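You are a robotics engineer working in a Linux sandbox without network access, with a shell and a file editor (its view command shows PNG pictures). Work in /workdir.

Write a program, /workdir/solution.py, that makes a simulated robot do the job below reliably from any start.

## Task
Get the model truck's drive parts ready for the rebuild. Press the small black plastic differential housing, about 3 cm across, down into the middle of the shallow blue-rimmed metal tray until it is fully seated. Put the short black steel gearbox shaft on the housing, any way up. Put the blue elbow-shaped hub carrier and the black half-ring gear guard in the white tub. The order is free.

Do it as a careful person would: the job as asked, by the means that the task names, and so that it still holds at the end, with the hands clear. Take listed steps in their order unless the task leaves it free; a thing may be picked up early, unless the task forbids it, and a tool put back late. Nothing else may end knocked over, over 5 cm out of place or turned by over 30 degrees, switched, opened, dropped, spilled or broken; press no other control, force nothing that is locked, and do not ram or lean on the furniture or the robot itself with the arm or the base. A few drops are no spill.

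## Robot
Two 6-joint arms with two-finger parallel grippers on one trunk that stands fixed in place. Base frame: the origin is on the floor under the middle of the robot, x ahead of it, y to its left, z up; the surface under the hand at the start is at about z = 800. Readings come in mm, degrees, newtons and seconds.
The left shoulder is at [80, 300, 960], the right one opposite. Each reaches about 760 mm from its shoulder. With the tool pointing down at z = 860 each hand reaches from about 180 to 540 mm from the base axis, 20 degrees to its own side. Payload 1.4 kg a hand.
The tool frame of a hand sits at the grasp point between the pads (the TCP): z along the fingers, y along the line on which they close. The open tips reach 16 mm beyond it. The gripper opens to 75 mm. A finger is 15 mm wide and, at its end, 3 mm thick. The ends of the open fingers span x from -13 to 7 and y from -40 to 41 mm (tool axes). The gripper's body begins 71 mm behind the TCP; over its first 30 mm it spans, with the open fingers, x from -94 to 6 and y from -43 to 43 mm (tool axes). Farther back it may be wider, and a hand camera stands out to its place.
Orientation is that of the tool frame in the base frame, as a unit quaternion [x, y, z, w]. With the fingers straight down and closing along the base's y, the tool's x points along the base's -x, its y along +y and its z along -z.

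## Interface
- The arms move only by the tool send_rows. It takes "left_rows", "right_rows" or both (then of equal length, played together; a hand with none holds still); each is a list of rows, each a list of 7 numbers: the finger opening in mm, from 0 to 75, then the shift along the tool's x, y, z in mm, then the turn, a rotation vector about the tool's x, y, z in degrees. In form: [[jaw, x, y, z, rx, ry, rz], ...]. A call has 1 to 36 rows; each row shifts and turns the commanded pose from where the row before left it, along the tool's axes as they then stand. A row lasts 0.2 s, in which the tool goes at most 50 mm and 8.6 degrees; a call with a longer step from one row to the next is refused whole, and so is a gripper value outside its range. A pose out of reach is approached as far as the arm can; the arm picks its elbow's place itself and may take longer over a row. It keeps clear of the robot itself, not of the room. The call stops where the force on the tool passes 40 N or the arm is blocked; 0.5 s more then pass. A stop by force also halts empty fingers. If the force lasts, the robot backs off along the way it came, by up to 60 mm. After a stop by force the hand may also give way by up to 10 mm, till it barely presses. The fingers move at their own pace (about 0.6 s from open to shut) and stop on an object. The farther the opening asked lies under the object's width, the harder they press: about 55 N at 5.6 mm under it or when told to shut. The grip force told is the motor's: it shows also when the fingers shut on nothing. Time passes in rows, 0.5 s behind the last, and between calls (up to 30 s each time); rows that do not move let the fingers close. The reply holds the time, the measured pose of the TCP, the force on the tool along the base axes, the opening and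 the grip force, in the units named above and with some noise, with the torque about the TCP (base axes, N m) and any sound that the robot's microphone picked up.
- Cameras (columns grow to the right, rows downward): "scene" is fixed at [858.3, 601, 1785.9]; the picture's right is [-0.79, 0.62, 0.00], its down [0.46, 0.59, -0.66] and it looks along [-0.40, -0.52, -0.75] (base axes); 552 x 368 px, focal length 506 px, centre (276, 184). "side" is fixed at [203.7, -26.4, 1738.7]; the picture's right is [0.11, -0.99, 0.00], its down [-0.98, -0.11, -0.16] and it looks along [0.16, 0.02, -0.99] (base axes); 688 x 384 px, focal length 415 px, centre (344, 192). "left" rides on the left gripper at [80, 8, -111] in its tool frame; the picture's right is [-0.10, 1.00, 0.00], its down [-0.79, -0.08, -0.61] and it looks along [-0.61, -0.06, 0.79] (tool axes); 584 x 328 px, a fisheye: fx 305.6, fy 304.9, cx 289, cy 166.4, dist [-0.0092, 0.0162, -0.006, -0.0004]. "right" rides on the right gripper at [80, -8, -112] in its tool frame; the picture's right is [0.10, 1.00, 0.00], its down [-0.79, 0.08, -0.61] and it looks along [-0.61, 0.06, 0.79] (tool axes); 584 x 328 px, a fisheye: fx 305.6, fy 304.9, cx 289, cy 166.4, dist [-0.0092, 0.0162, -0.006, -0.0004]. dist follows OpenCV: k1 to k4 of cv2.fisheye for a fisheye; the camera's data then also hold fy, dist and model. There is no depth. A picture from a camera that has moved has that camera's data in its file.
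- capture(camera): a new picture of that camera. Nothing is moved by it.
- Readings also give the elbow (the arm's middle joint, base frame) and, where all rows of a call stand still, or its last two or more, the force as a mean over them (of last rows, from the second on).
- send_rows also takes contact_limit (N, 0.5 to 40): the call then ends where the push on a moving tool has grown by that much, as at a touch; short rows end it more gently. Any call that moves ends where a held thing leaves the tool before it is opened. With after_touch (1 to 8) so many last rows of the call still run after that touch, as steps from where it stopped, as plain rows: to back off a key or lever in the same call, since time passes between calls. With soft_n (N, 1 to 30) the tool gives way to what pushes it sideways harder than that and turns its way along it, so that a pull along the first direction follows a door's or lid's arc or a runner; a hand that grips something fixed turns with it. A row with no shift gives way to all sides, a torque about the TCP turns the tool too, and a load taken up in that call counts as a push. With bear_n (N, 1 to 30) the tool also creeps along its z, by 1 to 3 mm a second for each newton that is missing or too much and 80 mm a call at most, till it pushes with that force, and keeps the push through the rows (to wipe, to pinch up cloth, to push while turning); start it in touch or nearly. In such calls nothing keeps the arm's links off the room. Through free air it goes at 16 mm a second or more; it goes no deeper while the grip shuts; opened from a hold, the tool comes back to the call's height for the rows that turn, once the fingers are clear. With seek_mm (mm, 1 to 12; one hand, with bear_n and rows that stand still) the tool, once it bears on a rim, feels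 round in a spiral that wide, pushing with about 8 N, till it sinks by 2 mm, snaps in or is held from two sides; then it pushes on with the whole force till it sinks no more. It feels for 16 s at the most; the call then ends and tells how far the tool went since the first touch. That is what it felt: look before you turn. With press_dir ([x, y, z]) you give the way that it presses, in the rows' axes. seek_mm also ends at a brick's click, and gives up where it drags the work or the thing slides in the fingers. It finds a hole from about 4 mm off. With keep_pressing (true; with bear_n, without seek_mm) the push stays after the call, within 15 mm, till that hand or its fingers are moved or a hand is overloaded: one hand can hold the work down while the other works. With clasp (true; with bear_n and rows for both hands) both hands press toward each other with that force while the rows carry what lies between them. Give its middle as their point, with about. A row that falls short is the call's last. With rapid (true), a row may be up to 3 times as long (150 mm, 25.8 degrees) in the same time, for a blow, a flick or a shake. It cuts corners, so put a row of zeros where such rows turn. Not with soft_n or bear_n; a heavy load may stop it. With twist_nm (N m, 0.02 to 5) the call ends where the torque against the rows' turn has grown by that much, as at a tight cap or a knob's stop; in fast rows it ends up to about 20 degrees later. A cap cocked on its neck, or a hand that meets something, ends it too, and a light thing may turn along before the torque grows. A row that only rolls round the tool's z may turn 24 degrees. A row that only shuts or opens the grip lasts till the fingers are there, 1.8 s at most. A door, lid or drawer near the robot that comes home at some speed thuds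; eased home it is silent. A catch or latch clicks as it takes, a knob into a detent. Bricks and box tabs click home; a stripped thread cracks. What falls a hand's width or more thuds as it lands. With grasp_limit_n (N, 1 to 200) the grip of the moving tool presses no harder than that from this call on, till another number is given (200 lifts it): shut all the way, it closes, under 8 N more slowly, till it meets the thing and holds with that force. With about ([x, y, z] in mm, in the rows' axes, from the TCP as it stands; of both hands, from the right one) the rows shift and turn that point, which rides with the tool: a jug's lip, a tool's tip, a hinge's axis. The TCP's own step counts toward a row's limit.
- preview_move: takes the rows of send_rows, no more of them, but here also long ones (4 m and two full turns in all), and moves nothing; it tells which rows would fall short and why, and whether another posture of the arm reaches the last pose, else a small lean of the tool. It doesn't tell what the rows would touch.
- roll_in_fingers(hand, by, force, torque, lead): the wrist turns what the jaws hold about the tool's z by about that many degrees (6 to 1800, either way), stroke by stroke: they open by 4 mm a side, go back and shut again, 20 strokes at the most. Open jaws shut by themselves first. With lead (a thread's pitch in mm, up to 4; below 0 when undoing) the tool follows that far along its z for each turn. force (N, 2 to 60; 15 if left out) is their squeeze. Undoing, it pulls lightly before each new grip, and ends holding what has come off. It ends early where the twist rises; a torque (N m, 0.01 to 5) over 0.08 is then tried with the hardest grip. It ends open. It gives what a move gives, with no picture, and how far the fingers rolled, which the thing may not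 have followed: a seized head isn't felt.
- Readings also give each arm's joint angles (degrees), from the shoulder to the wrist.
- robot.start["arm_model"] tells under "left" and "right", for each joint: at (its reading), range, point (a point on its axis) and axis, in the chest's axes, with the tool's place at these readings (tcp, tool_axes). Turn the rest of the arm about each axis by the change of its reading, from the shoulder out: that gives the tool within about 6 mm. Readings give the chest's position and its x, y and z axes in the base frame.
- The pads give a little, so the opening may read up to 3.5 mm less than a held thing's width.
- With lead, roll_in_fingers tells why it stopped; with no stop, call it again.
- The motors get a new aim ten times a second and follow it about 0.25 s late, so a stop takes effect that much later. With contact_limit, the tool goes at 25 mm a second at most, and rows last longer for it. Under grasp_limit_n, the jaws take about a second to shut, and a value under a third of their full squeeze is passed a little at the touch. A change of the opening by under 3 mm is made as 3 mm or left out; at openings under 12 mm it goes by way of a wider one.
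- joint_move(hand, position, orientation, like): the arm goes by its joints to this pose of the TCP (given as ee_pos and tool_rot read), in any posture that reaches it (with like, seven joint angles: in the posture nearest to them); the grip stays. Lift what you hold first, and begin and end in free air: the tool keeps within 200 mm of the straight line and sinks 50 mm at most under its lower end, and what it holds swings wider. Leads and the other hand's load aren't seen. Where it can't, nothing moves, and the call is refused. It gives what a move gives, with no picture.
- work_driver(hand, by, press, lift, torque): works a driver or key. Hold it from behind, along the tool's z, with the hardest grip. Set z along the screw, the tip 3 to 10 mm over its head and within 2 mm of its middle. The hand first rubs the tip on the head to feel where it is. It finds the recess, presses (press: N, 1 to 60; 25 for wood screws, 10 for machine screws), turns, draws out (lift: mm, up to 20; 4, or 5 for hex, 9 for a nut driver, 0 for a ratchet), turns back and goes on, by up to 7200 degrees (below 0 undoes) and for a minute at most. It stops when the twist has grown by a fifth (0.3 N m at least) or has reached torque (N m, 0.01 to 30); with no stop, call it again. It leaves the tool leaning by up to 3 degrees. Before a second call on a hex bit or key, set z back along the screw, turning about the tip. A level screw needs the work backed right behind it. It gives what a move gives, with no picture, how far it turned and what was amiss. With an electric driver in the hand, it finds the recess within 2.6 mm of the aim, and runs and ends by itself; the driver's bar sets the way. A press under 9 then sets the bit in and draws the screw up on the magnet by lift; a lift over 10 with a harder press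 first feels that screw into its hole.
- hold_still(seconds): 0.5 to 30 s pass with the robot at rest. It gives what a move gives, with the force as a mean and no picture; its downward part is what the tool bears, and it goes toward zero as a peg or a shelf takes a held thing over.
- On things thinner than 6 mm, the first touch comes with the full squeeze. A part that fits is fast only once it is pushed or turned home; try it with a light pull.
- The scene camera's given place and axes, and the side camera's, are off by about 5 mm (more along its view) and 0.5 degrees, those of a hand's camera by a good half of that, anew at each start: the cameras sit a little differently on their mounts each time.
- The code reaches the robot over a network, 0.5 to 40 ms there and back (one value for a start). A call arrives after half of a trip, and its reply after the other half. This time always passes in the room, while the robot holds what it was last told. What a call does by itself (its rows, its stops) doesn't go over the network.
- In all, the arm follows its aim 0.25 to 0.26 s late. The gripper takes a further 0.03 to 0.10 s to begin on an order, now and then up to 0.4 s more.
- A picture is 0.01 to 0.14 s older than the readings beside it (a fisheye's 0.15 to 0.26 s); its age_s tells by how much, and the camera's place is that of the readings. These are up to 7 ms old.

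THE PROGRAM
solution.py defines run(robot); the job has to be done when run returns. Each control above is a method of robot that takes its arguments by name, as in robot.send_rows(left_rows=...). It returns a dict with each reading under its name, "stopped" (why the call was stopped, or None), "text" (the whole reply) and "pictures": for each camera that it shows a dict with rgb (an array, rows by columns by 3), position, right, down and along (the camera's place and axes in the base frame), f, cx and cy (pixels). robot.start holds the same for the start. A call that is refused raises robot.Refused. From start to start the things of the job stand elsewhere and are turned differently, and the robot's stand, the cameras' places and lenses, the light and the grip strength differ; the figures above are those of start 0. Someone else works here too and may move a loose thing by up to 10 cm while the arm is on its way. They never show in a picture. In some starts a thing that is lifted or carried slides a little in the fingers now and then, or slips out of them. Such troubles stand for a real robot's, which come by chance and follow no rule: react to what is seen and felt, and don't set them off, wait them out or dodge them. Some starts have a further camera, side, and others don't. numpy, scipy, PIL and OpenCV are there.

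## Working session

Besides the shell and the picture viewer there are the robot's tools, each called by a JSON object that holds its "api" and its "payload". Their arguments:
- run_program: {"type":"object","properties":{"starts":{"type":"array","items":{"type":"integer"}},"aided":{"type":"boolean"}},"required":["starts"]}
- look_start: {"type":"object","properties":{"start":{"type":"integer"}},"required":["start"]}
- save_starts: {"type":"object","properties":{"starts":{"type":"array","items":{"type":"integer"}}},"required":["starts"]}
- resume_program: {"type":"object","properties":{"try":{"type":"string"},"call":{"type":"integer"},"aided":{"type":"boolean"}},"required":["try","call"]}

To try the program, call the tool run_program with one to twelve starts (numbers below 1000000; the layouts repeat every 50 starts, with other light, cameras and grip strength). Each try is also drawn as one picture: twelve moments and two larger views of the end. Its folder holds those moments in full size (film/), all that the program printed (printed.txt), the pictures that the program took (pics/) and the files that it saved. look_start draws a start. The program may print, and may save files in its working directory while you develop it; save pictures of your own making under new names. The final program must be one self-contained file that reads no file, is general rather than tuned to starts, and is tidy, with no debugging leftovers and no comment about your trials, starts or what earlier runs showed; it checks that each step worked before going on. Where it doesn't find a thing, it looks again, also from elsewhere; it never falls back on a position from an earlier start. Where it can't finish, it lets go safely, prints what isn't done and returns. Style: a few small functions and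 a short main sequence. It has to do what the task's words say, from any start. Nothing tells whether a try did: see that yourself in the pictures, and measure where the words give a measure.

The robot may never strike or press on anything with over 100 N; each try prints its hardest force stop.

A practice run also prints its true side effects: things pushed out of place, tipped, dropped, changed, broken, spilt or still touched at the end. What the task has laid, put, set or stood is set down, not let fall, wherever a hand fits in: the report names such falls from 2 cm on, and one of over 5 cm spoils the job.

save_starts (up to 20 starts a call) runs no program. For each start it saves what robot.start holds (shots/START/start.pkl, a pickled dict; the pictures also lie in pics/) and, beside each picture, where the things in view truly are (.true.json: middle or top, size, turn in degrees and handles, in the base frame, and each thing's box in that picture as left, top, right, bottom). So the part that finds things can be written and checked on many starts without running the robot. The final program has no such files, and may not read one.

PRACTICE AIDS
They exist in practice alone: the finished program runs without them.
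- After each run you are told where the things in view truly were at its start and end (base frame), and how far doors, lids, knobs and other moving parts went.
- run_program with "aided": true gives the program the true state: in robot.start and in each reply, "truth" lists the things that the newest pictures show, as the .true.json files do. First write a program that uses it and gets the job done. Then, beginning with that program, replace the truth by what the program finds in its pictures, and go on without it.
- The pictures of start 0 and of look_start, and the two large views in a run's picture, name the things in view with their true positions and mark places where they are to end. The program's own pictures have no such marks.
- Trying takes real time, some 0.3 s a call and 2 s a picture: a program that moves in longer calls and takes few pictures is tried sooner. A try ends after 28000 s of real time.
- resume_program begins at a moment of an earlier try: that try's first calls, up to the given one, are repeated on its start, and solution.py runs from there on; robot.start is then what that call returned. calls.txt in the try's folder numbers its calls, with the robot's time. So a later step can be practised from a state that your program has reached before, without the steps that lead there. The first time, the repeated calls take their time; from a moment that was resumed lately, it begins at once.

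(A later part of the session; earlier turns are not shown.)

```bash
cd /workdir && wc -l src/*.py && cat src/e_job.py
```

```text
  148 src/a_base.py
  234 src/b_arm.py
  341 src/c_see.py
  174 src/d_plan.py
  366 src/e_job.py
 1263 total


# ---------------------------------------------------------------- finding things

# Stances of the left hand; the right hand's are their mirror images.
PARKED = np.array([290, 390, 940, 20, 0])
SURVEY = np.array([(330, 230, 967, -30, 0), (230, 100, 957, -50, -5), (300, -10, 937, -15, 5), (420, -40, 937, 10, 20),
                   (500, 40, 937, -40, 20), (480, 160, 947, -90, 10), (380, 130, 917, -130, 5), (350, 50, 910, -75, 25),
                   (430, 80, 910, -25, 35), (400, 100, 910, 40, 10), (450, 150, 927, 0, 10), (300, 150, 910, 10, 20)])


def mirrored(arm, stance):
    return stance * [1, SIDE[arm.hand], 1, SIDE[arm.hand], 1]


class Scene:
    """The arms, and what is known about the table."""

    def __init__(self, robot):
        self.arms = [Arm(robot, hand) for hand in SIDE]
        self.things, self.stowed, self.handled, self.clutter = {}, {}, set(), np.zeros((0, 3))
        self.seatings, self.seated_views, self.failures, self.detours = 0, {}, Counter(), Counter()

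    def loads(self):
        return {arm.load.name: arm.load.pose for arm in self.arms if arm.load}

    def tumble(self, name):
        return {**self.things, **self.loads()}[name][4:]

    def obstacles(self, name=None):
        pieces = [placed(SOLIDS[other], pose) for other, pose in self.things.items() if other != name]
        if 'tub' in self.things:
            pieces += [placed(SOLIDS[other], compose(self.things['tub'], pose)) for other, pose in self.stowed.items()]
        return np.vstack([self.clutter, *map(edge_points, pieces)])

    def missing(self):
        return [name for name in OUTLINES if name not in [*self.things, *self.stowed, *self.loads()]]

    def holder(self, name):
        """The tray or the tub, if the thing lies in it."""
        for holder, reach in (('tray', [34, 24]), ('tub', 42)):
            if name in BASES and holder in self.things:
                if (np.abs(relative(self.things[name], self.things[holder])[:2]) < reach).all():
                    return holder


def glide(scene, arm, stance):
    """Takes the hand to a stance by the lowest way that clears everything."""
    arm.recover()
    start, points = arm.stance(), scene.obstacles()
    for height in range(int(TABLE + 45), 950, 15):
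        corners = [arm.raised(end, max(height - end[2], 0)) for end in (start, stance)]
        route = arm.route(corners)
        route = route[route[:, 2] > height - 3]
        under = points[distance(points, route) < 55] if len(route) else points[:0]
        if clearance(route, 40, points).min(initial=50) > 18 and under[:, 2].max(initial=0) < route[:, 2].min(initial=height) - 28:
            break
    arm.go([*corners, stance], still=3)


def park(scene, arm):
    if np.linalg.norm((arm.stance() - mirrored(arm, PARKED))[:3]) > 30:
        glide(scene, arm, mirrored(arm, PARKED))


def travel(scene, arm, stance):
    park(scene, scene.arms[arm is scene.arms[0]])
    glide(scene, arm, stance)


def look_from(scene, arm, stance):
    travel(scene, arm, stance)
    if not arm.load and arm.jaw < 75:
        arm.grip(75)
    return arm.look()


def find_missing(scene, views):
    for name in scene.missing():
        shown = [(view, view.evidence(name, scene.things)) for view in views]
        pose = search(shown, name, TUMBLES.get(name, []) if name in scene.handled else [])
        if pose is not None:
            scene.things[name] = pose
            pose[Z] += TRAY_FLOOR * (scene.holder(name) == 'tray')


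def map_clutter(scene, views, points):
    """Notes what else covers the table, and the points that rise above it there."""
    shown = [(view, view.evidence('clutter', scene.things)) for view in views]
    cells = grid(range(150, 830, 8), range(-420, 420, 8), [TABLE])
    cells = cells[mosaic(shown, cells[None])[0][0] > 0.7] + 6 * UP
    points = points[(points[:, 2] > TABLE + 12) & (points[:, 2] < TABLE + 200) & (points[:, 0] > 450)]
    points = points[(distance(points, cells) < 6) & (cKDTree(points).query(points, 3)[0][:, 2] < 12)]
    known = scene.obstacles()
    scene.clutter = np.vstack([part[distance(part, known) > 10] for part in (cells, points)])


def survey(scene):
    """Looks over the table with both hands, calibrates the arms, and finds the things."""
    views = [look_from(scene, arm, mirrored(arm, stance)) for arm in scene.arms for stance in SURVEY]
    pairs = feature_pairs(views)
    for _ in range(2):
        points, scene.things = calibrate(scene.arms, views, pairs, scene.things), {}
        find_missing(scene, views)
    look_again(scene, OUTLINES)
    map_clutter(scene, views, points)
    TRACE('survey', scene)


def look_again(scene, names):
    """Looks around the busy hand, then from more and more places, till it has found the things. Gives those that stay missing."""
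    views, arms = [], sorted(scene.arms, key=lambda arm: arm.stance()[2])
    rounds = [(arm, [vantage(arm, arms[0].stance()[:2] + [0, side]) for side in (-35, 35)]) for arm in arms]
    rounds += [(arm, mirrored(arm, SURVEY[first::2])) for first in (1, 0) for arm in arms[::1 - 2 * first]]
    for arm, stances in rounds:
        if set(names) & set(scene.missing()):
            views += [look_from(scene, arm, stance) for stance in stances]
            find_missing(scene, views)
    return [name for name in names if name in scene.missing()]


def locate(scene, name, views):
    """Corrects a thing's pose by new pictures. What lies in it goes with it."""
    old, moved = scene.things[name], [other for other in scene.things if name in (other, scene.holder(other))]
    new, badness = refit(views, name, old, scene.things)
    if badness is None:
        return
    poses = {other: compose(new, relative(scene.things.pop(other), old)) for other in moved}
    if badness > 0.6 or np.linalg.norm((new - old)[:2]) > 10:
        raise Setback(f'the {name} is not where it was')
    scene.things.update(poses, **{name: new})


def inspect(scene, arm, name):
    """Looks down on a thing with this hand and then the other, and corrects its pose."""
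    arms = sorted(scene.arms, key=lambda other: other is not arm)
    views = [look_from(scene, other, vantage(other, scene.things[name])) for other in arms]
    locate(scene, name, views)
    return views


# ---------------------------------------------------------------- the job

GRIP_FORCE, PRESS_FORCE = 14, 28
STAGES, OVER_TUB = (HOVER, 30, 18, 10), 95
# The press takes the housing down, and a little the way that the fingers lean.
BEFORE_PRESS = np.array([-1.6, 0, 2, 0])


def approach(scene, arm, guide, target, heights):
    """Comes down on a stance in stages; at each, a look at the guiding thing corrects the target."""
    views = []
    travel(scene, arm, arm.raised(target(), heights[0] + 15))
    for height in heights:
        arm.go(arm.raised(target(), height), step=max(height / 8, 1), still=1)
        if guide:
            views.append(arm.look())
            locate(scene, guide, views)
    if heights[-1] > 10:
        arm.go(arm.raised(target(), 10), step=8)


def let_go(arm, width):
    bottom, arm.load = arm.stance(), None
    arm.grip(min(width + PLAY_TO_LEAVE, 75))
    arm.go(arm.raised(bottom, 20), step=2.5)


def pick(scene, name, arm, grasp, tilt):
    tumble, holder = scene.tumble(name), scene.holder(name)
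    arm.jaw, delicate = min(grasp[4] + PLAY_TO_TAKE, 75), BASES[name] != 'tub'
    scene.failures[arm.hand, *grasp] += 1

    def target():
        return stances_for(scene.things[name], grasp, tilt)[0]

    approach(scene, arm, holder or name, target, [OVER_TUB - TUB_FLOOR] if holder == 'tub' else STAGES[:4 if delicate else 2])
    scene.handled.add(name)
    arm.land(target(), *((2.5, 2.5) if delicate else (4, 3)))
    arm.steady()
    spot = compose(scene.things.pop(name), grasp[:4])
    ahead = relative(arm.stance()[:4], spot)[X]
    arm.grip(0, grasp_limit_n=GRIP_FORCE)
    above = arm.stance()[Z] - spot[Z]
    TRACE('gripped', arm, name, grasp, ahead, above)
    badly_held = above > 3.5 or abs(arm.opening - grasp[4]) > 4 if delicate and not len(tumble) else above > 5
    if arm.opening < SHUT or badly_held:
        let_go(arm, grasp[4] + 8)
        raise Setback(f'missed the {name}')
    pose = np.r_[relative(np.zeros(4), grasp[:4]) - [ahead, 0, above, 0], tumble]
    arm.load = Load(name, pose, tilt, max(arm.opening, grasp[4]))
    if holder == 'tray':
        scene.seated_views = {}
    arm.go(arm.raised(arm.stance(), OVER_TUB if holder == 'tub' else 30), step=8, still=1)
    TRACE('lifted', arm, arm.look())
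    scene.failures.clear()


def place(scene, arm, base, pose):
    """Sets the load down at a pose that is given relative to a base, or to the room if there is none."""
    load = arm.load

    def end():
        return compose(scene.things[base], pose) if base else pose

    def target():
        stance = stances_for(end(), relative(np.zeros(4), load.pose), load.tilt)[0]
        return np.r_[compose(stance[:4], BEFORE_PRESS), load.tilt] if base == 'tray' else stance

    if base == 'tub':
        locate(scene, base, [look_from(scene, arm, vantage(arm, scene.things[base]))])
        approach(scene, arm, base, target, [OVER_TUB - pose[Z]])
        arm.land(target(), 4, 4)
    else:
        approach(scene, arm, 'tray' if base == 'housing' else base, target, STAGES if base else STAGES[1:2])
        arm.land(target(), 1.3 if base else 6, 1.5 if base == 'housing' else 3)
    TRACE('placed', arm, load.name)
    if base == 'tray':
        arm.press(PRESS_FORCE)
        scene.seatings += 1
    scene.detours[load.name] += base is None
    rest = compose(arm.stance()[:4], load.pose)
    rest[Z] = TABLE + TUB_FLOOR if base == 'tub' else end()[Z]
    if base == 'tub':
        scene.stowed[load.name] = relative(rest, scene.things[base])
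    elif len(rest) == 4 and base != 'housing':
        scene.things[load.name] = rest
    let_go(arm, load.width)
    if base == 'tub':
        arm.go(arm.raised(target(), OVER_TUB - pose[Z]), step=15)
    TRACE('released', arm, load.name)


def look_into_tub(scene, name):
    """Two steep views with their evidence of the thing in the tub, or none if its colour does not show there."""
    arm = min(scene.arms, key=lambda arm: np.linalg.norm(shoulder(arm.hand) - scene.things['tub'][:3]))
    views = [look_from(scene, arm, overlook(arm, scene.things['tub'], side)) for side in (1, -1)]
    locate(scene, 'tub', views)
    shown = [(view, view.evidence_in_tub(name, scene.things['tub'])) for view in views]
    TRACE('in tub', name, sum(evidence.prod(-1).sum() for _, evidence in shown))
    return shown if sum(evidence.prod(-1).sum() for _, evidence in shown) > 100 else []


def check_tub(scene, name):
    if not look_into_tub(scene, name):
        del scene.stowed[name]


def find_in_tub(scene, name):
    """What has fallen into the tub is to be taken up and set down properly; where no hand gets at it, it stays."""
    shown = look_into_tub(scene, name)
    if shown:
        scene.detours[name] += 1
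        pose = scene.things[name] = search(shown, name, TUMBLES[name], TABLE + TUB_FLOOR)
        if pose is None or scene.detours[name] > 4 or is_hemmed_in(scene, name, 40):
            del scene.things[name]
            scene.stowed[name] = np.array([0, 0, TUB_FLOOR, 0])


def check_housing(scene, arm):
    views = inspect(scene, arm, 'tray')
    scene.seated_views = {view.hand: view for view in views}
    locate(scene, 'housing', views)


def check_shaft(scene, arm):
    """Finds the shaft by how the tray has changed since the housing was seated."""
    views = inspect(scene, arm, 'tray')
    pose = shaft_in_tray(views, [changes(scene.seated_views[view.hand], view, scene.things) for view in views], scene.things)
    if pose is not None:
        scene.things['shaft'] = pose


def is_done(scene, name):
    if BASES[name] == 'tub':
        return name in scene.stowed
    if name not in scene.things or BASES[name] not in scene.things or len(scene.tumble(name)):
        return False
    x, y, z, _ = relative(scene.things[name], scene.things[BASES[name]])
    return scene.seated_views and np.hypot(x, y) < 3 + min(scene.seatings, 4) if name == 'housing' else z > 7


def find(scene, name):
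    """Makes sure that the thing and its base are known. What has been lost may lie in the tub or the tray."""
    base = BASES[name]
    if not look_again(scene, [base]) and base == 'tub' and name in scene.handled and name in scene.missing():
        find_in_tub(scene, name)
    if look_again(scene, (name, base)) == ['shaft']:
        check_shaft(scene, scene.arms[0])
    for lost in {name, base} & set(scene.missing()):
        raise DeadEnd(f'cannot see the {lost}')


def rescue(scene, name):
    """Puts a tumbled housing or a fallen shaft on bare table, and rolls the housing towards upright on the way."""
    if not scene.loads():
        arm, grasp, tilt, new_tilt = plan_rescue(scene, name)
        pick(scene, name, arm, grasp, tilt)
        arm.load = arm.load._replace(tilt=new_tilt)
    put_aside(scene)


def advance(scene, name):
    """Brings the thing one move nearer to its place, and checks how it has come to lie."""
    find(scene, name)
    if is_done(scene, name):
        return
    if not scene.loads() and not len(scene.tumble(name)) and is_hemmed_in(scene, name):
        scene.things[name] = np.r_[scene.things[name], 0, 0]
    if BASES[name] != 'tub' and len(scene.tumble(name)):
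        return rescue(scene, name)
    if not scene.loads():
        pick(scene, name, *plan(scene, name)[:3])
    arm, _, _, base, pose = plan(scene, name)
    place(scene, arm, base, pose)
    if base == 'tub':
        check_tub(scene, name)
    elif base == 'tray':
        check_housing(scene, arm)
    elif base == 'housing':
        check_shaft(scene, arm)


def put_aside(scene):
    for arm in scene.arms:
        if arm.load:
            place(scene, arm, None, plan(scene, arm.load.name, aside_only=True)[-1])


def withdraw(scene):
    for arm in scene.arms:
        park(scene, arm)


def attempt(scene, step, *details):
    """Runs a step with both arms in a known state. Gives what set it back, or None."""
    try:
        for arm in scene.arms:
            arm.recover()
        step(scene, *details)
    except Exception as setback:
        TRACE('setback', setback)
        print(setback)
        return setback


def insist(scene, step):
    return not all(attempt(scene, step) for _ in range(3))


def work_on(scene, name):
    for _ in range(6):
        waits = name == 'shaft' and not is_done(scene, 'housing')
        if waits or is_done(scene, name) or isinstance(attempt(scene, advance, name), DeadEnd):
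            break
    insist(scene, put_aside)


def run(robot):
    scene = Scene(robot)
    if insist(scene, survey):
        for name in 3 * ('guard', 'carrier', 'housing', 'shaft'):
            work_on(scene, name)
    insist(scene, withdraw)
    for name in BASES:
        print(f'The {name} is', 'in its place.' if is_done(scene, name) else 'NOT in its place.')
```

```bash
cd /workdir && cat src/a_base.py src/b_arm.py
```

```text
"""Seats the differential housing in the tray, lays the shaft on it and puts the hub carrier and gear guard in the tub.

Each arm first calibrates itself from the pictures of its hand camera. Things are found by fitting their outlines.
Lengths are in mm and angles in degrees. A hand's pose is (position, axes). A thing's pose is (x, y, z of its foot, yaw);
that of a tumbled thing goes on with its roll and pitch about its middle.
"""
from collections import Counter, namedtuple

import cv2
import numpy as np
from scipy.optimize import least_squares
from scipy.spatial import cKDTree
from scipy.spatial.transform import Rotation

TABLE = 800.0
X, Y, Z = range(3)
UP = np.array([0.0, 0.0, 1.0])


class Setback(Exception):
    """A step did not go as planned and has to be planned anew."""


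class DeadEnd(Setback):
    """A thing can be neither seen nor reached, so that trying again at once is of no use."""


# ---------------------------------------------------------------- shapes

def turn(axis, degrees):
    a, i, j = np.radians(degrees), (axis + 1) % 3, (axis + 2) % 3
    R = np.zeros(np.shape(a) + (3, 3))
    R[..., axis, axis] = 1
    R[..., i, i] = R[..., j, j] = np.cos(a)
    R[..., j, i], R[..., i, j] = np.sin(a), -np.sin(a)
    return R


def apply(R, v):
    return (R @ np.asarray(v, float)[..., None])[..., 0]


def wrap(degrees):
    return (degrees + 180) % 360 - 180


def ramp(value, zero, one):
    return np.clip((value - zero) / (one - zero), 0, 1)


def grid(*axes):
    return np.stack(np.meshgrid(*axes, indexing='ij'), -1).reshape(-1, len(axes)).astype(float)


def arc(radius, x=0.0, y=0.0, angles=range(0, 360, 45)):
    return np.c_[x + radius * np.cos(np.radians(angles)), y + radius * np.sin(np.radians(angles))]


def prism(outline, low, high, taper=1.0):
    """Corners of an upright convex piece; taper scales its foot."""
    xy = np.reshape(outline, (-1, 2)).astype(float)
    return np.r_[np.c_[xy * taper, np.full(len(xy), low)], np.c_[xy, np.full(len(xy), high)]]


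def rod(start, end, radius, y, z):
    return prism(arc(radius, y, z), start, end)[:, [2, 0, 1]]


def wall(line, high, thick, taper=1.0):
    return [prism(np.r_[arc(thick / 2, *a), arc(thick / 2, *b)][::2], 0, high, taper) for a, b in zip(line, line[1:])]


def placed(pieces, pose):
    if len(pose) > 4:
        middle, R = np.vstack(pieces).mean(0), turn(Y, pose[5]) @ turn(X, pose[4])
        pieces = [(piece - middle) @ R.T + middle for piece in pieces]
        pose = pose[:4] - [0, 0, min(piece[:, Z].min() for piece in pieces), 0]
    R = turn(Z, pose[3])
    return [piece @ R.T + pose[:3] for piece in pieces]


def compose(origin, local):
    """The poses that are given relative to another pose."""
    pose = np.asarray(local, float) + 0 * origin[..., :1]
    pose[..., :3] = origin[..., :3] + apply(turn(Z, origin[..., 3]), pose[..., :3])
    pose[..., 3] += origin[..., 3]
    return pose


def relative(pose, origin):
    local = pose + 0.0 * origin[..., :1]
    local[..., :3] = apply(turn(Z, -origin[..., 3]), pose[..., :3] - origin[..., :3])
    local[..., 3] = wrap(pose[..., 3] - origin[..., 3])
    return local


TRAY_RIM = np.reshape([-29.6, -28.3, 29.1, -15.4, 35.5, -8.5, 37.2, 16.6, 31, 22.3, -30.4, 23, -36.3, 16.9, -36.1, -23.6], (-1, 2))
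TUB_RIM = arc(57, angles=range(0, 360, 15))
TRAY_FLOOR, TUB_FLOOR, TUB_FLOOR_RADIUS = 2.0, 4.0, 47.0
OUTLINES = {
    'tub': [prism(TUB_RIM, 66, 67)],
    'tray': [prism(TRAY_RIM, 0, 11.8, 0.91)],
    'carrier': [prism([-19.8, 8.9, 3.9, 9.2, 5.8, 17.1, -17.8, 17], 0, 18.9), rod(-3.5, 18.4, 7.4, -8.3, 8.3),
                prism([-15, 10.7, -15.5, -3.3, -6, -10.8, 7.4, -6.6, 1.5, 10.3], 0, 17.4), prism(arc(2.5, -6.8, -14.1), 10.4, 17.9)],
    'guard': wall(arc(19.6, 4.5, -5.7, np.linspace(-12, 209, 8)), 17, 2.6) + [
        prism([-24.3, -20.9, -20.3, 10.2, -11.4, 19.2, 1.4, 20.5, 4.3, -0.5], 0, 2.5),
        prism([3.3, 19.9, 16.3, 11.6, 21.7, -8.2, -0.3, 1.1], 0, 8.4)],
    'housing': [np.array([(-11.9, -3.4, 0), (13, -4.4, 0), (7.7, 7.8, 0), (-9.7, 1.9, 0), (10.6, 9.1, 3.5), (0, -5.6, 3.9),
                          (-10.1, -5.1, 13.4), (15.9, -6.5, 12.4), (12.4, 5.3, 12.8), (-11.2, 4.6, 10.9)]),
                prism([-14.9, -3, -7.2, -3.2, 0.2, 7.2, -14, 5.3], 0, 6.2),
                prism(arc(1.7, -10.1, -8.5), 6.9, 11.4), prism(arc(1.7, 3.1, 6.5), 0, 12.1)],
    'shaft': [rod(-13.2, -3.6, 4.7, 0, 5), rod(-15.3, 16.1, 1.3, 0, 4.4), rod(9.6, 12.1, 2.5, 0, 8.2)],
}
TUMBLES = {'housing': [(66, 0), (180, 0), (246, 0)],
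           **dict.fromkeys(('carrier', 'guard'), [(0, 0), (180, 0), (90, 0), (-100, 0), (0, 90), (0, -90)])}
SHAFT_SEAT = np.array([4, -0.5, 12.5, 180])
SOLIDS = dict(OUTLINES, tub=wall(np.r_[TUB_RIM, TUB_RIM[:1]], 67, 3, 0.86),
              tray=wall(np.r_[TRAY_RIM, TRAY_RIM[:1]] * 0.96, 13, 3, 0.91))
SCREENS = dict(OUTLINES, tub=[prism(TUB_RIM, 0, 67, 0.86)], tray=[],
               housing=OUTLINES['housing'] + placed(OUTLINES['shaft'], SHAFT_SEAT))
TRAY_MOUTH = [prism(TRAY_RIM * [0.9, 0.86] - [0, 0.3], 11.5, 12)]
RADIUS = {name: max(np.hypot(*piece[:, :2].T).max() for piece in pieces) for name, pieces in OUTLINES.items()}

# A finger's sections along the tool's z: how far back it reaches along x, and how thick it is.
FINGER = np.array([(-68, -82, 34), (-50, -72, 25), (-32, -41, 16), (-12, -24, 8), (4, -12, 4), (16, -1, 2)])
BOXES = np.array([[(-94, -45, -260), (1, 45, -61)], [(0, -16, -129), (74, 16, -113)], [(74, -24, -135), (106, 24, -102)]])
TIP, CAMERA_CHIN = np.array([2.5, 0.0, 13.0]), np.array([104.0, 0.0, -105.0])


def hand_pieces(opening):
    """Both fingers and the gripper's body, in tool axes."""
    h = opening / 2
    return [np.array([(x, side * y, z) for z, back, thick in pair for x in (back, 6) for y in (h, h + thick)])
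            for pair in zip(FINGER, FINGER[1:]) for side in (1, -1)] + [grid(*BOXES[0].T)]


def distance(points, others):
    """The level distance from each point to the nearest of the others."""
    return cKDTree(others[:, :2]).query(points[..., :2])[0]


def edge_points(pieces):
    """Points a few millimetres apart along the edges of the pieces."""
    points = [np.linspace(piece, np.roll(piece, 1, 0), 12).reshape(-1, 3) for piece in pieces]
    points = np.vstack(points)
    return points[np.unique((points / 5).round(), axis=0, return_index=True)[1]]


# ---------------------------------------------------------------- arms

SIDE = {'left': 1, 'right': -1}
LINKS, WRIST_TO_TCP = np.array([264.0, 252.3, 73.8]), np.array([44.0, 0.0, 166.5])
LOW, HIGH = np.array([-100, -20, 14, -68, -78, -112]), np.array([100, 150, 152, 98, 78, 112])
FRICTION = np.array([0.3, 0.6, 0.35, 0.3, 0.25, 0.25])
STIFFNESS = np.array([80, 80, 80, 10, 10, 10]) * 1000.0
HAND_WEIGHT_AT = np.array([-40.0, 0.0, -117.0])
FLEX, PLAY = np.array([0, 12, 3, 23, 0, 0]) * 1e-4, np.array([0, 0, 0, 0.12, 0.24, 0.14])
BACKLASH = np.array([0.14, 0, 0, 0, 0, 0])
BODY_FRONT, BODY_TOP, SHOULDER_RADIUS, SHUT = 186.0, 855.0, 85.0, 1.0


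def shoulder(hand):
    return np.array([60.0, 300.0 * SIDE[hand], 960.0])


def forward(hand, q):
    """The tool's pose at these angles of the joints: swing, lift, bend, pitch, wave, roll."""
    swing, lift, bend, pitch, wave, roll = np.moveaxis(q, -1, 0)
    slopes = np.radians(np.stack([lift, lift - bend, lift - bend - pitch], -1))
    wrist = np.stack([20 + np.cos(slopes) @ LINKS, 0 * swing, np.sin(slopes) @ LINKS], -1)
    R = turn(Z, swing) @ turn(Y, bend + pitch - lift) @ turn(Z, wave) @ turn(Y, 90) @ turn(Z, roll)
    return shoulder(hand) + apply(turn(Z, swing), wrist) + R @ WRIST_TO_TCP, R


def inverse(hand, p, R, least_bend=0):
    """The joint angles for a pose; out of reach, the arm points at it with its least bend."""
    w = p - R @ WRIST_TO_TCP - shoulder(hand)
    swing = np.arctan2(w[..., 1], w[..., 0])
    L = turn(Z, -np.degrees(swing)) @ R
    dip, (a, b, c) = np.arctan2(L[..., 2, 2], L[..., 0, 2]), LINKS
    r, z = np.hypot(w[..., 0], w[..., 1]) - 20 - c * np.cos(dip), w[..., 2] - c * np.sin(dip)
    bend = np.arccos(np.clip((r * r + z * z - a * a - b * b) / (2 * a * b), -1, np.cos(np.radians(least_bend))))
    lift = np.arctan2(z, r) + np.arctan2(b * np.sin(bend), a + b * np.cos(bend))
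    unrolled = L[..., 0, :] * np.sin(dip)[..., None] - L[..., 2, :] * np.cos(dip)[..., None]
    roll = np.arctan2(-unrolled[..., 1], unrolled[..., 0])
    return np.degrees(np.stack([swing, lift, bend, lift - bend - dip, np.arcsin(L[..., 1, 2]), roll], -1))


def levers(hand, q, point):
    """How far a point of the tool rises for a radian of each joint."""
    p, R = forward(hand, q[..., None, :] + np.eye(7, 6, -1) * 0.01)
    height = (p + R @ point)[..., 2]
    return (height[..., 1:] - height[..., :1]) / np.radians(0.01)


def sag(hand, q):
    """What the hand's weight adds to the joints' readings by flex and play."""
    lever = levers(hand, q, HAND_WEIGHT_AT)
    return -lever * FLEX - np.tanh(lever / 8) * PLAY


def pointing(stance):
    """The tool's pose for a stance: the fingertips' x, y and z, the heading, and the fingers' tilt towards it."""
    R = turn(Z, stance[..., 3]) @ turn(Y, 180 - stance[..., 4])
    return stance[..., :3] - R @ TIP, R


class Arm:
    """One arm: its calibrated kinematics, and moves that allow for the friction of its soft joints."""

    def __init__(self, robot, hand):
        self.robot, self.hand, self.jaw, self.load, self.q = robot, hand, 75.0, None, np.zeros(6)
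        self.read(robot.start)
        self.reset_aim()
        (p, R), picture = forward(hand, self.motors), robot.start['pictures'][hand]
        self.home, self.warmth = self.motors, wood_warmth(picture)
        self.mount = R.T @ (picture['position'] - p), R.T @ np.transpose([picture[key] for key in ('right', 'down', 'along')])
        self.correct(np.zeros(15))

    def correct(self, errors):
        """Takes on the errors of the joints' zeros, of the hand's place at home, and of the camera's turn and place."""
        self.errors, self.offset = errors, errors[:6]
        self.shift = errors[6:9] + forward(self.hand, self.home)[0] - self.bent(self.home)[0]
        self.lens = self.mount[0] + errors[12:]
        self.lens_axes = Rotation.from_rotvec(errors[9:12], degrees=True).as_matrix() @ self.mount[1]

    def read(self, reply):
        self.motors = inverse(self.hand, np.array(reply[self.hand + '_ee_pos']),
                              Rotation.from_quat(reply[self.hand + '_tool_rot']).as_matrix())
        self.q = np.clip(self.q, self.motors - BACKLASH, self.motors + BACKLASH)
        self.opening = reply[self.hand + '_opening']

    def reset_aim(self):
        self.aim, self.bias, self.shaken = self.motors, np.zeros(6), False

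    def recover(self):
        """After a stop, lifts a low hand into free air, where its aim can be known again."""
        if self.shaken:
            self.go(self.raised(self.stance(), np.clip(TABLE + 90 - self.stance()[2], 0, 50)), step=10, still=3)
            self.reset_aim()

    def bent(self, q):
        return forward(self.hand, q + self.offset + sag(self.hand, q + self.offset))

    def pose(self):
        p, R = self.bent(self.q)
        return p + self.shift, R

    def camera(self, q):
        p, R = self.bent(q)
        return p + self.shift + R @ self.lens, R @ self.lens_axes

    def stance(self):
        p, R = self.pose()
        heading = np.degrees(np.arctan2(-R[0, 1], R[1, 1]))
        forwards, _, up = turn(Z, -heading) @ R[:, 2]
        return np.r_[p + R @ TIP, heading, np.degrees(np.arctan2(forwards, -up))]

    def joints(self, stance):
        p, R = pointing(stance)
        q = inverse(self.hand, p - self.shift, R, LOW[2] - 2)
        return q - sag(self.hand, q) - self.offset

    def margin(self, stance, opening=75):
        """About how many degrees are left to a joint's limit, or till a finger or the camera meets the robot's body."""
        p, R = pointing(stance)
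        q = inverse(self.hand, p - self.shift, R) - self.offset
        p, R = forward(self.hand, q)
        half = opening / 2 + 2
        corners = [(x, side * y, z) for x, y, z in ((4, half, 14), (-41, half, -32), (105, 20, -100)) for side in (1, -1)]
        x, y, z = np.moveaxis(p[..., None] + R @ np.transpose(corners), -2, 0)
        room = np.minimum(np.maximum(x - BODY_FRONT, z - BODY_TOP), np.hypot(x - 60, np.abs(y) - 300) - SHOULDER_RADIUS)
        return np.minimum(np.minimum(q - LOW, HIGH - q).min(-1), room.min(-1) / 2)

    def raised(self, stance, height):
        """A stance above another; a stretched arm draws it in towards the shoulder, so as to stretch no further."""
        q = inverse(self.hand, *pointing(stance - [*self.shift, 0, 0]))
        lift, bend, inward = q[..., 1:2], q[..., 2:3], shoulder(self.hand)[:2] - stance[..., :2]
        pull = ramp(bend, 65, 35) * height * (np.sin(np.radians(lift - bend / 2)) + height / 1000)
        above = stance + [0.0, 0, height, 0, 0]
        above[..., :2] += pull * inward / np.linalg.norm(inward, axis=-1, keepdims=True)
        return above

    def route(self, corners):
        """Stances along straight lines from here through the corners, turning the way that the wrist allows."""
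        corners = np.vstack([self.stance(), corners])
        x, y = (corners[:, :2] - shoulder(self.hand)[:2]).T
        bearing = np.degrees(np.arctan2(y, x))
        corners[:, 3] = bearing + wrap(corners[:, 3] - bearing)
        return np.vstack([np.linspace(a, b, int(np.abs((b - a) / [24, 24, 24, 4.5, 4.5]).max()) + 2)[1:]
                          for a, b in zip(corners, corners[1:])])

    def steps(self, path, step):
        """Joint angles along a path, in steps that a row allows; shorter near full stretch, where the links trail the motors."""
        steps = []
        for start, end in zip(path, path[1:]):
            p, R = forward(self.hand, np.linspace(start, end, 5))
            angle = np.degrees(Rotation.from_matrix(R[:-1].transpose(0, 2, 1) @ R[1:]).magnitude().max())
            stretch = np.ptp(1 / np.sin(np.radians(np.clip([start[2], end[2]], 14, 90))))
            count = np.ceil(max(4 * np.linalg.norm(np.diff(p, axis=0), axis=1).max() / step, 4 * angle / 7, 6 * stretch, 1))
            steps += list(np.linspace(start, end, int(count) + 1)[1:])
        return steps

    def send(self, aims, still=0, **options):
        p, R = forward(self.hand, np.array([self.aim, *self.steps([self.aim, *aims], 45)]))
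        back = R[:-1].transpose(0, 2, 1)
        rows = np.c_[np.full(len(back), self.jaw), apply(back, np.diff(p, axis=0)),
                     Rotation.from_matrix(back @ R[1:]).as_rotvec(degrees=True)].tolist()
        rows += [[self.jaw, 0, 0, 0, 0, 0, 0]] * still
        for i in range(0, len(rows), 36):
            reply = self.robot.send_rows(**{self.hand + '_rows': rows[i:i + 36]}, **options)
            stop = reply['stopped'] or 'out of reach' in reply['text'] and 'out of reach'
            if stop:
                break
        self.aim, opening = aims[-1], self.opening
        self.read(reply)
        if stop:
            self.reset_aim()
            self.shaken = True
        if self.load and self.opening < SHUT:
            self.load, stop = None, f'the {self.load.name} has slipped out'
        elif self.load and self.opening < opening - 3.5:
            self.load = self.load._replace(pose=np.r_[self.load.pose, 0, 0][:6])
            stop = f'the {self.load.name} has shifted in the fingers'
        if stop:
            raise Setback(f'{self.hand} arm: {stop}')

    def go(self, corners, step=40, still=0):
        """Passes through stances, aiming ahead of each joint by its friction and by the bias that it has shown."""
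        targets = np.clip(self.joints(self.route(corners)), LOW - 3, HIGH + 3)
        last, way, aims = self.q, np.zeros(6), [self.aim]
        for q in self.steps([self.q, *targets], step):
            going = np.abs(q - last) > 0.06
            self.q = np.where(going & (np.sign(q - last) != way), last, self.q)
            way, last = np.where(going, np.sign(q - last), way), np.where(going, q, last)
            aims.append(np.where(going, q + way * FRICTION + self.bias, aims[-1]))
        self.send(aims[1:], still)
        self.bias = np.clip(self.bias + 0.5 * (last - self.q) * np.abs(way), -2, 2)

    def land(self, stance, aside, above):
        """Comes down slowly on a stance, and tries again if the fingertips end too far aside or above."""
        bias_in_free_air = self.bias
        for tries_left in (4, 3, 2, 1, 0):
            self.go(stance, step=1, still=1)
            x, y, z = (self.stance() - stance)[:3]
            TRACE('land', x, y, z)
            if np.hypot(x, y) > aside and tries_left:
                self.go(self.raised(stance, 9), step=1.5)
            elif z < above:
                return
        self.bias = bias_in_free_air

    def lean(self, force):
        """Pushes straight down with the fingertips, as near to the force as the joints' springs allow. Gives the aims on the way."""
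        give = -np.degrees(levers(self.hand, self.q + self.offset, TIP) * force / STIFFNESS)
        aims = self.aim + np.linspace(0, 1, 4 + int(force / 2))[:, None] * give
        p = forward(self.hand, aims)[0]
        allowed = ((np.linalg.norm(p - p[0], axis=1) < 75) & (np.abs(aims - self.aim).max(1) < 14)
                   & (aims > LOW - 3).all(1) & (aims < HIGH + 3).all(1))
        aims = aims[:max(np.cumprod(allowed).sum(), 1)]
        self.send(aims, still=3)
        return aims

    def steady(self):
        """A nearly straight arm jumps up or down at each new order, so it rests its fingertips lightly on what is under them."""
        if self.q[2] < 50:
            self.lean(1.3 * ramp(self.q[2], 55, 25))

    def press(self, force):
        self.go(self.stance() - [0, 0, 4, 0, 0], step=1)
        aims = self.lean(force)
        TRACE('pressed', self, force * (len(aims) - 1) / (3 + int(force / 2)))
        self.send(aims[::-1])

    def grip(self, jaw, **options):
        self.jaw = float(jaw)
        self.send([self.aim], still=2, **options)

    def look(self):
        return View(self, self.robot.capture(camera=self.hand)['pictures'][self.hand])
```

```bash
cd /workdir && cat src/c_see.py
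```

```text
# ---------------------------------------------------------------- pictures

def blur(image, sigma):
    return cv2.GaussianBlur(image, (0, 0), sigma)


def wood_warmth(picture):
    """The ratio of red to blue that a camera gives the table, which fills most of its first picture."""
    red, _, blue = blur(picture['rgb'].astype(np.float32) + 1, 1.5).reshape(-1, 3).T
    warmth = (red / blue)[red > np.percentile(red, 40)]
    counts, edges = np.histogram(np.log(warmth), 24, (0.15, 1.1))
    return np.median(warmth[np.abs(np.log(warmth) - edges[counts.argmax()] - 0.02) < 0.1])


class View:
    """A hand camera's picture, with the camera's place and maps of what is not bare wood."""

    def __init__(self, arm, picture):
        self.picture, self.hand, self.q = picture, arm.hand, arm.q
        (self.at, self.axes), (p, R) = arm.camera(self.q), arm.pose()
        self.free = 1 - self.paint([piece @ R.T + p for piece in hand_pieces(arm.opening)], 3)
        self.held = {arm.load.name: compose(arm.stance()[:4], arm.load.pose)} if arm.load else {}
        self.maps = self.colour_maps(arm.warmth)

    def lens_curve(self, angle):
        return np.polyval([*self.picture['dist'][::-1], 1], np.minimum(angle ** 2, 1.5))

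    def pixels(self, points):
        c, v = self.picture, (points - self.at) @ self.axes
        r = np.hypot(v[..., 0], v[..., 1]) + 1e-9
        angle = np.arctan2(r, v[..., 2])
        uv = v[..., :2] * (angle * self.lens_curve(angle) / r)[..., None]
        return (uv * [c['f'], c['fy']] + [c['cx'], c['cy']]).astype(np.float32)

    def rays(self, pixels):
        """Directions in the camera's own axes."""
        c = self.picture
        uv = (pixels - [c['cx'], c['cy']]) / [c['f'], c['fy']]
        r = np.hypot(*uv.T) + 1e-9
        angle = r / self.lens_curve(r / self.lens_curve(r))
        return np.c_[uv * (np.sin(angle) / r)[:, None], np.cos(angle)]

    def paint(self, pieces, border=0):
        mask = np.zeros(self.picture['rgb'].shape[:2], np.float32)
        for piece in pieces:
            if ((piece - self.at) @ self.axes[:, 2]).max() > 0:
                outline = self.pixels((piece[:, None] + piece).reshape(-1, 3) / 2)
                cv2.fillConvexPoly(mask, cv2.convexHull(outline.round().astype(np.int32)), 1)
        return cv2.dilate(mask, np.ones((2 * border + 1,) * 2))

    def colour_maps(self, usual):
        rgb = self.picture['rgb'].astype(np.float32) + 1
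        red, blue, soft = rgb[..., 0], rgb[..., 2], blur(rgb, 1.5)
        warmth, grey = soft[..., 0] / soft[..., 2], usual / 1.45
        wood = np.median(soft[(np.abs(warmth / usual - 1) < 0.1) & (soft[..., 0] > 60)], axis=0)
        bare = (np.abs(warmth * wood[2] / wood[0] - 1) < 0.18) & (soft[..., 0] > 0.45 * wood[0])
        bare = cv2.erode(bare.astype(np.float32), np.ones((5, 5)))[..., None]
        ground = (blur(rgb * bare, 6) + 0.01 * wood) / (blur(bare, 6)[..., None] + 0.01)
        tint = 3 * red - 2 * blue * ground[..., 0] / ground[..., 2]
        unlike_wood = ramp(tint / blur(red, 0.8), 0.7, 0.15)
        blueness = ramp((blue * grey - 1.3 * red) / wood[0], 0.05, 0.25)
        return {'cover': np.maximum(ramp(red / ground[..., 0], 0.78, 0.3), unlike_wood), 'blue': blueness, 'light': rgb.max(2),
                'white': unlike_wood * (1 - blueness) * ramp(blue / wood[2], 0.6, 1.0),
                'black': unlike_wood * (1 - blueness) * ramp(red / ground[..., 0], 0.65, 0.45)}

    def evidence(self, name, things):
        """Where the picture could show this thing, how far the other things let each pixel count, and where it has the thing's colour."""
        others = {other: pose for other, pose in {**things, **self.held}.items() if other != name}
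        seen = self.maps['white' if name == 'tub' else 'cover'].copy()
        free = self.free * (1 - self.paint([piece for other in others for piece in placed(SCREENS[other], others[other])], 2))
        if name == 'tub':
            free *= 1 - self.maps['black']
        if 'tray' in others:
            inside = self.paint(placed(TRAY_MOUTH, others['tray'])) > 0
            if (inside * free).sum() > 50:
                light = self.maps['light'] / np.median(self.maps['light'][inside * free > 0])
                unlike_floor = np.maximum(ramp(light, 0.7, 0.45), ramp(light, 1.3, 1.6)) * (1 - self.maps['blue']) * inside
                seen[inside] = cv2.morphologyEx(unlike_floor, cv2.MORPH_CLOSE, np.ones((5, 5)))[inside]
            free *= np.maximum(inside * (name != 'shaft'), 1 - self.paint(placed(OUTLINES['tray'], others['tray']), 2))
        return np.dstack([seen, free, self.maps[COLOURS.get(name, ['cover'])[0]]])

    def evidence_in_tub(self, name, tub):
        """The same for a thing in the tub: it is darker than the tub, and not of the other thing's colour."""
        mouth = cv2.erode(self.paint(placed(OUTLINES['tub'], tub)), np.ones((9, 9))) * self.free
        red = self.picture['rgb'][..., 0].astype(np.float32)
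        dark = ramp(red / np.percentile(np.r_[red[mouth > 0], 255], 70), 0.6, 0.35)
        own, other = ('blue', 'black') if name == 'carrier' else ('black', 'blue')
        return np.dstack([dark, mouth * (1 - blur(self.maps[other], 1)), self.maps[own]]).astype(np.float32)

    def sample(self, image, points):
        return cv2.remap(image, self.pixels(points), None, cv2.INTER_LINEAR)


class Patch:
    """An undistorted cut-out of a view's evidence around a point."""

    def __init__(self, view, evidence, centre, radius):
        distance = np.linalg.norm(centre - view.at)
        along = (centre - view.at) / distance
        right = np.cross(view.axes[:, 1], along)
        right /= np.linalg.norm(right)
        self.at, self.axes = view.at, np.c_[right, np.cross(along, right), along]
        self.f = min(view.picture['f'], 45 * distance / radius)
        self.half = int(radius * self.f / distance)
        v, u = np.mgrid[-self.half:self.half + 1, -self.half:self.half + 1] / self.f
        self.points = view.at + np.dstack([u, v, np.ones_like(u)]) @ self.axes.T
        self.seen, self.free, self.colour = np.moveaxis(view.sample(evidence, self.points), -1, 0)

    def draw(self, pieces):
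        size = 2 * self.half + 1
        image = np.zeros((4 * size, 4 * size), np.uint8)
        for piece in pieces:
            v = (piece - self.at) @ self.axes
            uv = (v[:, :2] / np.maximum(v[:, 2:], 10) * self.f + self.half) * 4 + 1.5
            cv2.fillConvexPoly(image, cv2.convexHull((uv * 16).astype(np.int32)), 255, shift=4)
        return blur(cv2.resize(image, (size, size), interpolation=cv2.INTER_AREA).astype(np.float32) / 255, 0.9)

    def compare(self, name, pose):
        """How badly the thing's outline and colour match at this pose, and how much of the outline is in sight."""
        drawn = self.draw(placed(OUTLINES[name], pose))
        near = cv2.dilate(drawn, np.ones((self.half // 4 | 1,) * 2))
        error = (drawn - self.seen) ** 2 * self.free
        areas = [((part * self.free).sum() + 1, part) for part in (drawn, near - drawn)]
        outline = sum((error * part).sum() / area for area, part in areas)
        colour = (drawn * self.free * self.colour).sum() / areas[0][0]
        in_sight = min(area / (part.sum() + 3) for area, part in areas)
        return outline + 0.3 * (ramp(colour, COLOURS[name][1], 0) + ramp(in_sight, 0.45, 0.25)), in_sight


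def patches(shown, name, pose, count, least=0.45):
    """Cut-outs from the nearest views that have the thing in sight; shown pairs views with their evidence."""
    centre, chosen = np.vstack(placed(OUTLINES[name], pose)).mean(0), []
    for view, evidence in sorted(shown, key=lambda pair: np.linalg.norm(pair[0].at - centre)):
        patch = Patch(view, evidence, centre, RADIUS[name] * 1.2 + 8)
        if patch.compare(name, pose)[1] > least:
            chosen.append(patch)
        if len(chosen) == count:
            break
    return chosen


def mismatch(cutouts, name, pose):
    return np.mean([patch.compare(name, pose)[0] for patch in cutouts]) + 0.1 / len(cutouts) if cutouts else 1.0


def fit(cutouts, name, start, spread=(10, 10, 0.01, 30)):
    """The pose at which the thing's outline matches the cut-outs best; spread tells how freely it may leave the start."""
    def misfit(change):
        pieces = placed(OUTLINES[name], start + change)
        return np.concatenate([((p.draw(pieces) - p.seen) * p.free).ravel() for p in cutouts] + [change / spread])
    change, spread = np.zeros(len(start)), [*spread, *[0.01 if name == 'housing' else 4] * 2][:len(start)]
    nudges = np.diag([0.4, 0.4, 0.4, 1.5, 1.5, 1.5][:len(start)])
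    for _ in range(12):
        J = np.array([(misfit(change + d) - misfit(change - d)) / (2 * d.sum()) for d in nudges])
        step = np.linalg.solve(J @ J.T, -J @ misfit(change))
        change += 1.3 * step
        if np.abs(step).max() < 0.1:
            break
    return start + change


def best_turn(cutouts, name, spot, tumble=()):
    """The thing's best mismatch and pose on a spot, whichever way it is turned."""
    middle, score = np.r_[BLOB_MIDDLE.get(name, (0, 0)), 0, 0], lambda pose: mismatch(cutouts, name, pose)
    for sectors in (1,) if name == 'tub' else (1, 6):
        turned = compose(spot + grid([0], [0], [0], range(0, 360, 360 if name == 'tub' else 20)), [*-middle, *tumble])
        pose = min((fit(cutouts, name, min(sector, key=score)) for sector in np.split(turned, sectors)), key=score)
        spot = compose(pose, middle)
    return score(pose) * (1.2 if tumble else 1), pose


def mosaic(shown, points):
    """The evidence of all views at these points, nearer views counting more."""
    total, weights = np.zeros((3, *points.shape[:-1]), np.float32), 1e-3
    for view, evidence in shown:
        values = np.moveaxis(view.sample(evidence, points), -1, 0)
        weight = values[1] * (300 / np.linalg.norm(points - view.at, axis=-1)) ** 4
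        total, weights = total + weight * values, weights + weight
    return total / weights


def search(shown, name, tumbles, floor=TABLE):
    """Looks all over the work area for a thing, upright or tumbled in one of these ways. Gives its pose, or None."""
    height = np.vstack(OUTLINES[name])[:, 2].mean()
    points = grid(np.arange(140, 790, 3), np.arange(-360, 360, 3), [floor + height]).reshape(-1, 240, 3)
    (seen, _, colour), size = mosaic(shown, points), RADIUS[name] / 9
    blobs = (blur(seen, size) - 1.3 * blur(seen, 2.5 * size)) * np.sqrt(blur(colour, 2.5 * size))
    peaks = (blobs == cv2.dilate(blobs, np.ones((9, 9)))) & (blobs > 0.003) & (np.abs(points[..., 1]) < 340)
    score, pose = MATCH[name], None
    for spot in [np.array([x, y, floor, 0]) for x, y, _ in points[peaks][np.argsort(-blobs[peaks])[:8]]]:
        if score > 0.15:
            cutouts = patches(shown, name, spot, 4)
            matches = [best_turn(cutouts, name, spot)]
            matches += [best_turn(cutouts, name, spot, tumble) for tumble in tumbles if matches[0][0] < 0.6]
            score, pose = min((score, pose), *matches, key=lambda pair: pair[0])
    TRACE('search', name, score, pose)
    return pose if pose is None else fit(patches(shown, name, pose, 6), name, pose)


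def refit(views, name, start, things):
    """The pose near the start that the views give a thing, and how badly the last of them matches; None if it is out of sight.

    One hand's views also give the height at which that hand will find the thing.
    """
    cutouts = [patches([(view, view.evidence(name, things))], name, start, 1, 0.25) for view in views]
    one_hand = len({view.hand for view in views}) == 1
    pose = fit(sum(cutouts, []), name, start, (5, 5, 0.4 if one_hand and name != 'tub' else 0.01, 15))
    TRACE('refit', name, start, pose, mismatch(cutouts[-1], name, pose), len(views))
    return pose, mismatch(cutouts[-1], name, pose) if cutouts[-1] else None


def changes(before, after, things):
    """Where the tray looks different in a view than in an earlier one from about the same place."""
    then, now = (refit([view], 'tray', things['tray'], things)[0] for view in (before, after))
    rgb = after.picture['rgb'].astype(np.float32)
    ways = after.rays(grid(*map(range, rgb.shape[:2]))[:, ::-1]).reshape(rgb.shape) @ after.axes.T
    at_rim = after.at + ways * (now[Z] + 12 - after.at[Z]) / np.minimum(ways[..., Z:], -0.01)
    local = (at_rim - now[:3]) @ turn(Z, now[3])
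    earlier = before.sample(before.picture['rgb'].astype(np.float32), placed([local], then)[0])
    change, near = np.log((blur(rgb, 1.3) + 15) / (blur(earlier, 1.3) + 15)), (np.abs(local[..., :2]) < [50, 40]).all(-1)
    return ramp(np.abs(change - np.median(change[near], 0)).max(-1), 0.18, 0.4) * near


def shaft_in_tray(views, changed, things):
    """The pose of the shaft that explains the changes in the views: on the housing, or else beside it; or None."""
    seat = compose(things['housing'], SHAFT_SEAT)
    masks = [view.paint(placed(OUTLINES['shaft'], seat), 3) for view in views]
    on_seat = np.mean([(change * (2 * mask - 1)).sum() / mask.sum() for change, mask in zip(changed, masks)])
    poses = compose(things['tray'], grid(range(-26, 27, 2), range(-14, 15, 2), [TRAY_FLOOR], range(0, 180, 15), [0], [0]))
    axes = compose(poses[:, None], grid(range(-14, 15, 2), [0], [5], [0]))[..., :3]
    beside = np.mean([view.sample(blur(change, 2), axes).mean(1) for view, change in zip(views, changed)], 0)
    beside *= distance(axes, edge_points(placed(OUTLINES['housing'], things['housing']))).min(1) > 3
    TRACE('shaft', on_seat, beside.max(), poses[beside.argmax()])
    if on_seat > 0.06:
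        return seat
    return poses[beside.argmax()] if beside.max() > 0.35 else None


BLOB_MIDDLE = {'shaft': (-7, 0), 'guard': (-4, 6), 'carrier': (-4, 0)}
COLOURS = {'tub': ('white', 0.5), 'tray': ('blue', 0.1), 'carrier': ('blue', 0.3), 'guard': ('black', 0.22),
           'housing': ('black', 0.15), 'shaft': ('black', 0.06)}
MATCH = {'tub': 0.3, 'tray': 0.25, 'carrier': 0.3, 'guard': 0.35, 'housing': 0.3, 'shaft': 0.3}


# ---------------------------------------------------------------- calibration

# Likely errors of an arm: its joints' zeros, its place, its camera's turn and place; and those of a single reading.
PRIOR = np.repeat([0.3, 4, 2, 0.3, 2.5], 3)
JITTER = np.array([0.07, 0.03, 0.03, 0.05, 0.1, 0.05])
OPEN_TIPS = np.array([[4.6, 39.4, 13.3], [4.6, -39.4, 13.3]])


def feature_pairs(views):
    """Features seen in two views: the numbers of both views, and the rays from both."""
    sift, features, pairs = cv2.SIFT_create(contrastThreshold=0.02), [], []
    for view in views:
        grey = (255 * (cv2.cvtColor(view.picture['rgb'], cv2.COLOR_RGB2GRAY) / 255) ** 0.7).astype(np.uint8)
        keys, marks = sift.detectAndCompute(grey, cv2.erode(view.free.astype(np.uint8), np.ones((15, 15))))
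        features.append((view.rays(np.array([key.pt for key in keys]) - 0.25), np.sqrt(marks / marks.sum(1, keepdims=True))))
    for a, (rays_a, marks_a) in enumerate(features):
        for b, (rays_b, marks_b) in enumerate(features[:a]):
            likeness = marks_a @ marks_b.T
            best, (second, first) = likeness.argmax(1), np.partition(likeness, -2, 1)[:, -2:].T
            good = (1 - first < 0.56 * (1 - second)) & (likeness.argmax(0)[best] == np.arange(len(best)))
            pairs.append(np.c_[np.tile([a, b], (good.sum(), 1)), rays_a[good], rays_b[best[good]]])
    return np.vstack(pairs)


def fingertip_rays(arm, views):
    """The directions in which an arm's camera sees its open fingertips: they stay covered in all its pictures."""
    covered = np.percentile([view.maps['cover'] for view in views], 20, axis=0) > 0.5
    pixels = np.argwhere(cv2.morphologyEx(covered.astype(np.uint8), cv2.MORPH_OPEN, np.ones((3, 3))))[:, ::-1]
    view = views[0]
    tips = [np.average(pixels, 0, (np.hypot(*(pixels - near).T) < 25) * np.exp((near[1] - pixels[:, 1]) / 3))
            for near in view.pixels(view.at + (OPEN_TIPS - arm.lens) @ arm.lens_axes @ view.axes.T)]
    return view.rays(np.array(tips))


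def crossing(pairs, at, axes):
    """The angle by which the two rays of each pair miss each other, and the point where they come closest."""
    a, b = pairs[:, :2].astype(int).T
    u, v, base = apply(axes[a], pairs[:, 2:5]), apply(axes[b], pairs[:, 5:]), at[b] - at[a]
    m, n, normal = np.cross(base, u), np.cross(base, v), np.cross(u, v)
    miss = np.degrees((m * v).sum(1) / np.sqrt((m * m + n * n).sum(1)))
    return miss, at[a] + u * ((n * normal).sum(1) / ((normal * normal).sum(1) + 1e-9))[:, None]


def sightings(views, things):
    """The things as single views show them: the numbers of the view and of the thing, and the ray to its foot."""
    rows = []
    for k, (name, pose) in enumerate(things.items()):
        for i, view in enumerate(views):
            cutouts = patches([(view, view.evidence(name, things))], name, pose, 1, 0.75)
            ray = (fit(cutouts, name, pose, (10, 10, 0.01, 0.01))[:3] - view.at) @ view.axes
            if np.linalg.norm(ray) < 450 and mismatch(cutouts, name, [*view.at + view.axes @ ray, pose[3]]) < 0.35:
                rows.append([i, k, *ray / np.linalg.norm(ray)])
    return np.reshape(rows, (-1, 5))


def scatter(sights, at, axes):
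    """How far each ray to a thing's foot passes from the point on the table where all rays to that foot meet."""
    i, k = sights[:, :2].astype(int).T
    ways = apply(axes[i], sights[:, 2:])
    lengths = (TABLE - at[i, 2]) / ways[:, 2]
    weights = (k[:, None] == k) * (ways[:, 2] / lengths) ** 2
    feet = weights @ (at[i] + ways * lengths[:, None]) / weights.sum(1, keepdims=True)
    return np.cross(ways, feet - at[i]).ravel()


def calibrate(arms, views, pairs, things):
    """Finds the arms' errors that make the views agree with each other; roughly at first, finely once things are known."""
    readings, sights, shared = np.array([view.q for view in views]), sightings(views, things), len(arms) * len(PRIOR)
    owned = [np.array([view.hand == arm.hand for view in views]) for arm in arms]
    tips = np.vstack([fingertip_rays(arm, [view for view in views if view.hand == arm.hand]) for arm in arms])

    def cameras(unknowns):
        q = readings + np.resize(unknowns[shared:], readings.shape) * JITTER
        at, axes = np.zeros((len(views), 3)), np.zeros((len(views), 3, 3))
        for arm, own, errors in zip(arms, owned, unknowns[:shared].reshape(len(arms), -1)):
            arm.correct(errors * PRIOR)
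            at[own], axes[own] = arm.camera(q[own])
        return at, axes

    def cost(unknowns, scale):
        at, axes = cameras(unknowns)
        ways = np.vstack([(OPEN_TIPS - arm.lens) @ arm.lens_axes for arm in arms])
        at_tips = np.cross(tips, ways / np.linalg.norm(ways, axis=1, keepdims=True)).ravel()
        miss = np.r_[crossing(pairs, at, axes)[0] / scale, scatter(sights, at, axes) / (4 * scale), np.tile(at_tips / 0.002, 8)]
        return np.r_[np.sign(miss) * np.sqrt(2 * np.log1p(miss ** 2 / 2)), unknowns]

    unknowns = np.concatenate([arm.errors / PRIOR for arm in arms])
    for scale in (0.25,) if things else (2, 0.7, 0.25):
        unknowns = least_squares(cost, unknowns, args=(scale,), method='lm', ftol=1e-4).x
    pairs = pairs[np.abs(crossing(pairs, *cameras(unknowns))[0]) < 0.5]
    unknowns = least_squares(cost, np.r_[unknowns, np.zeros(readings.size)], args=(0.08,), method='lm', ftol=1e-3).x
    at, axes = cameras(unknowns)
    for i, view in enumerate(views):
        view.at, view.axes = at[i], axes[i]
    miss, points = crossing(pairs, at, axes)
    TRACE('calibrate', unknowns[:shared].reshape(2, -1) * PRIOR, len(sights))
    return points[np.abs(miss) < 0.15]
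```

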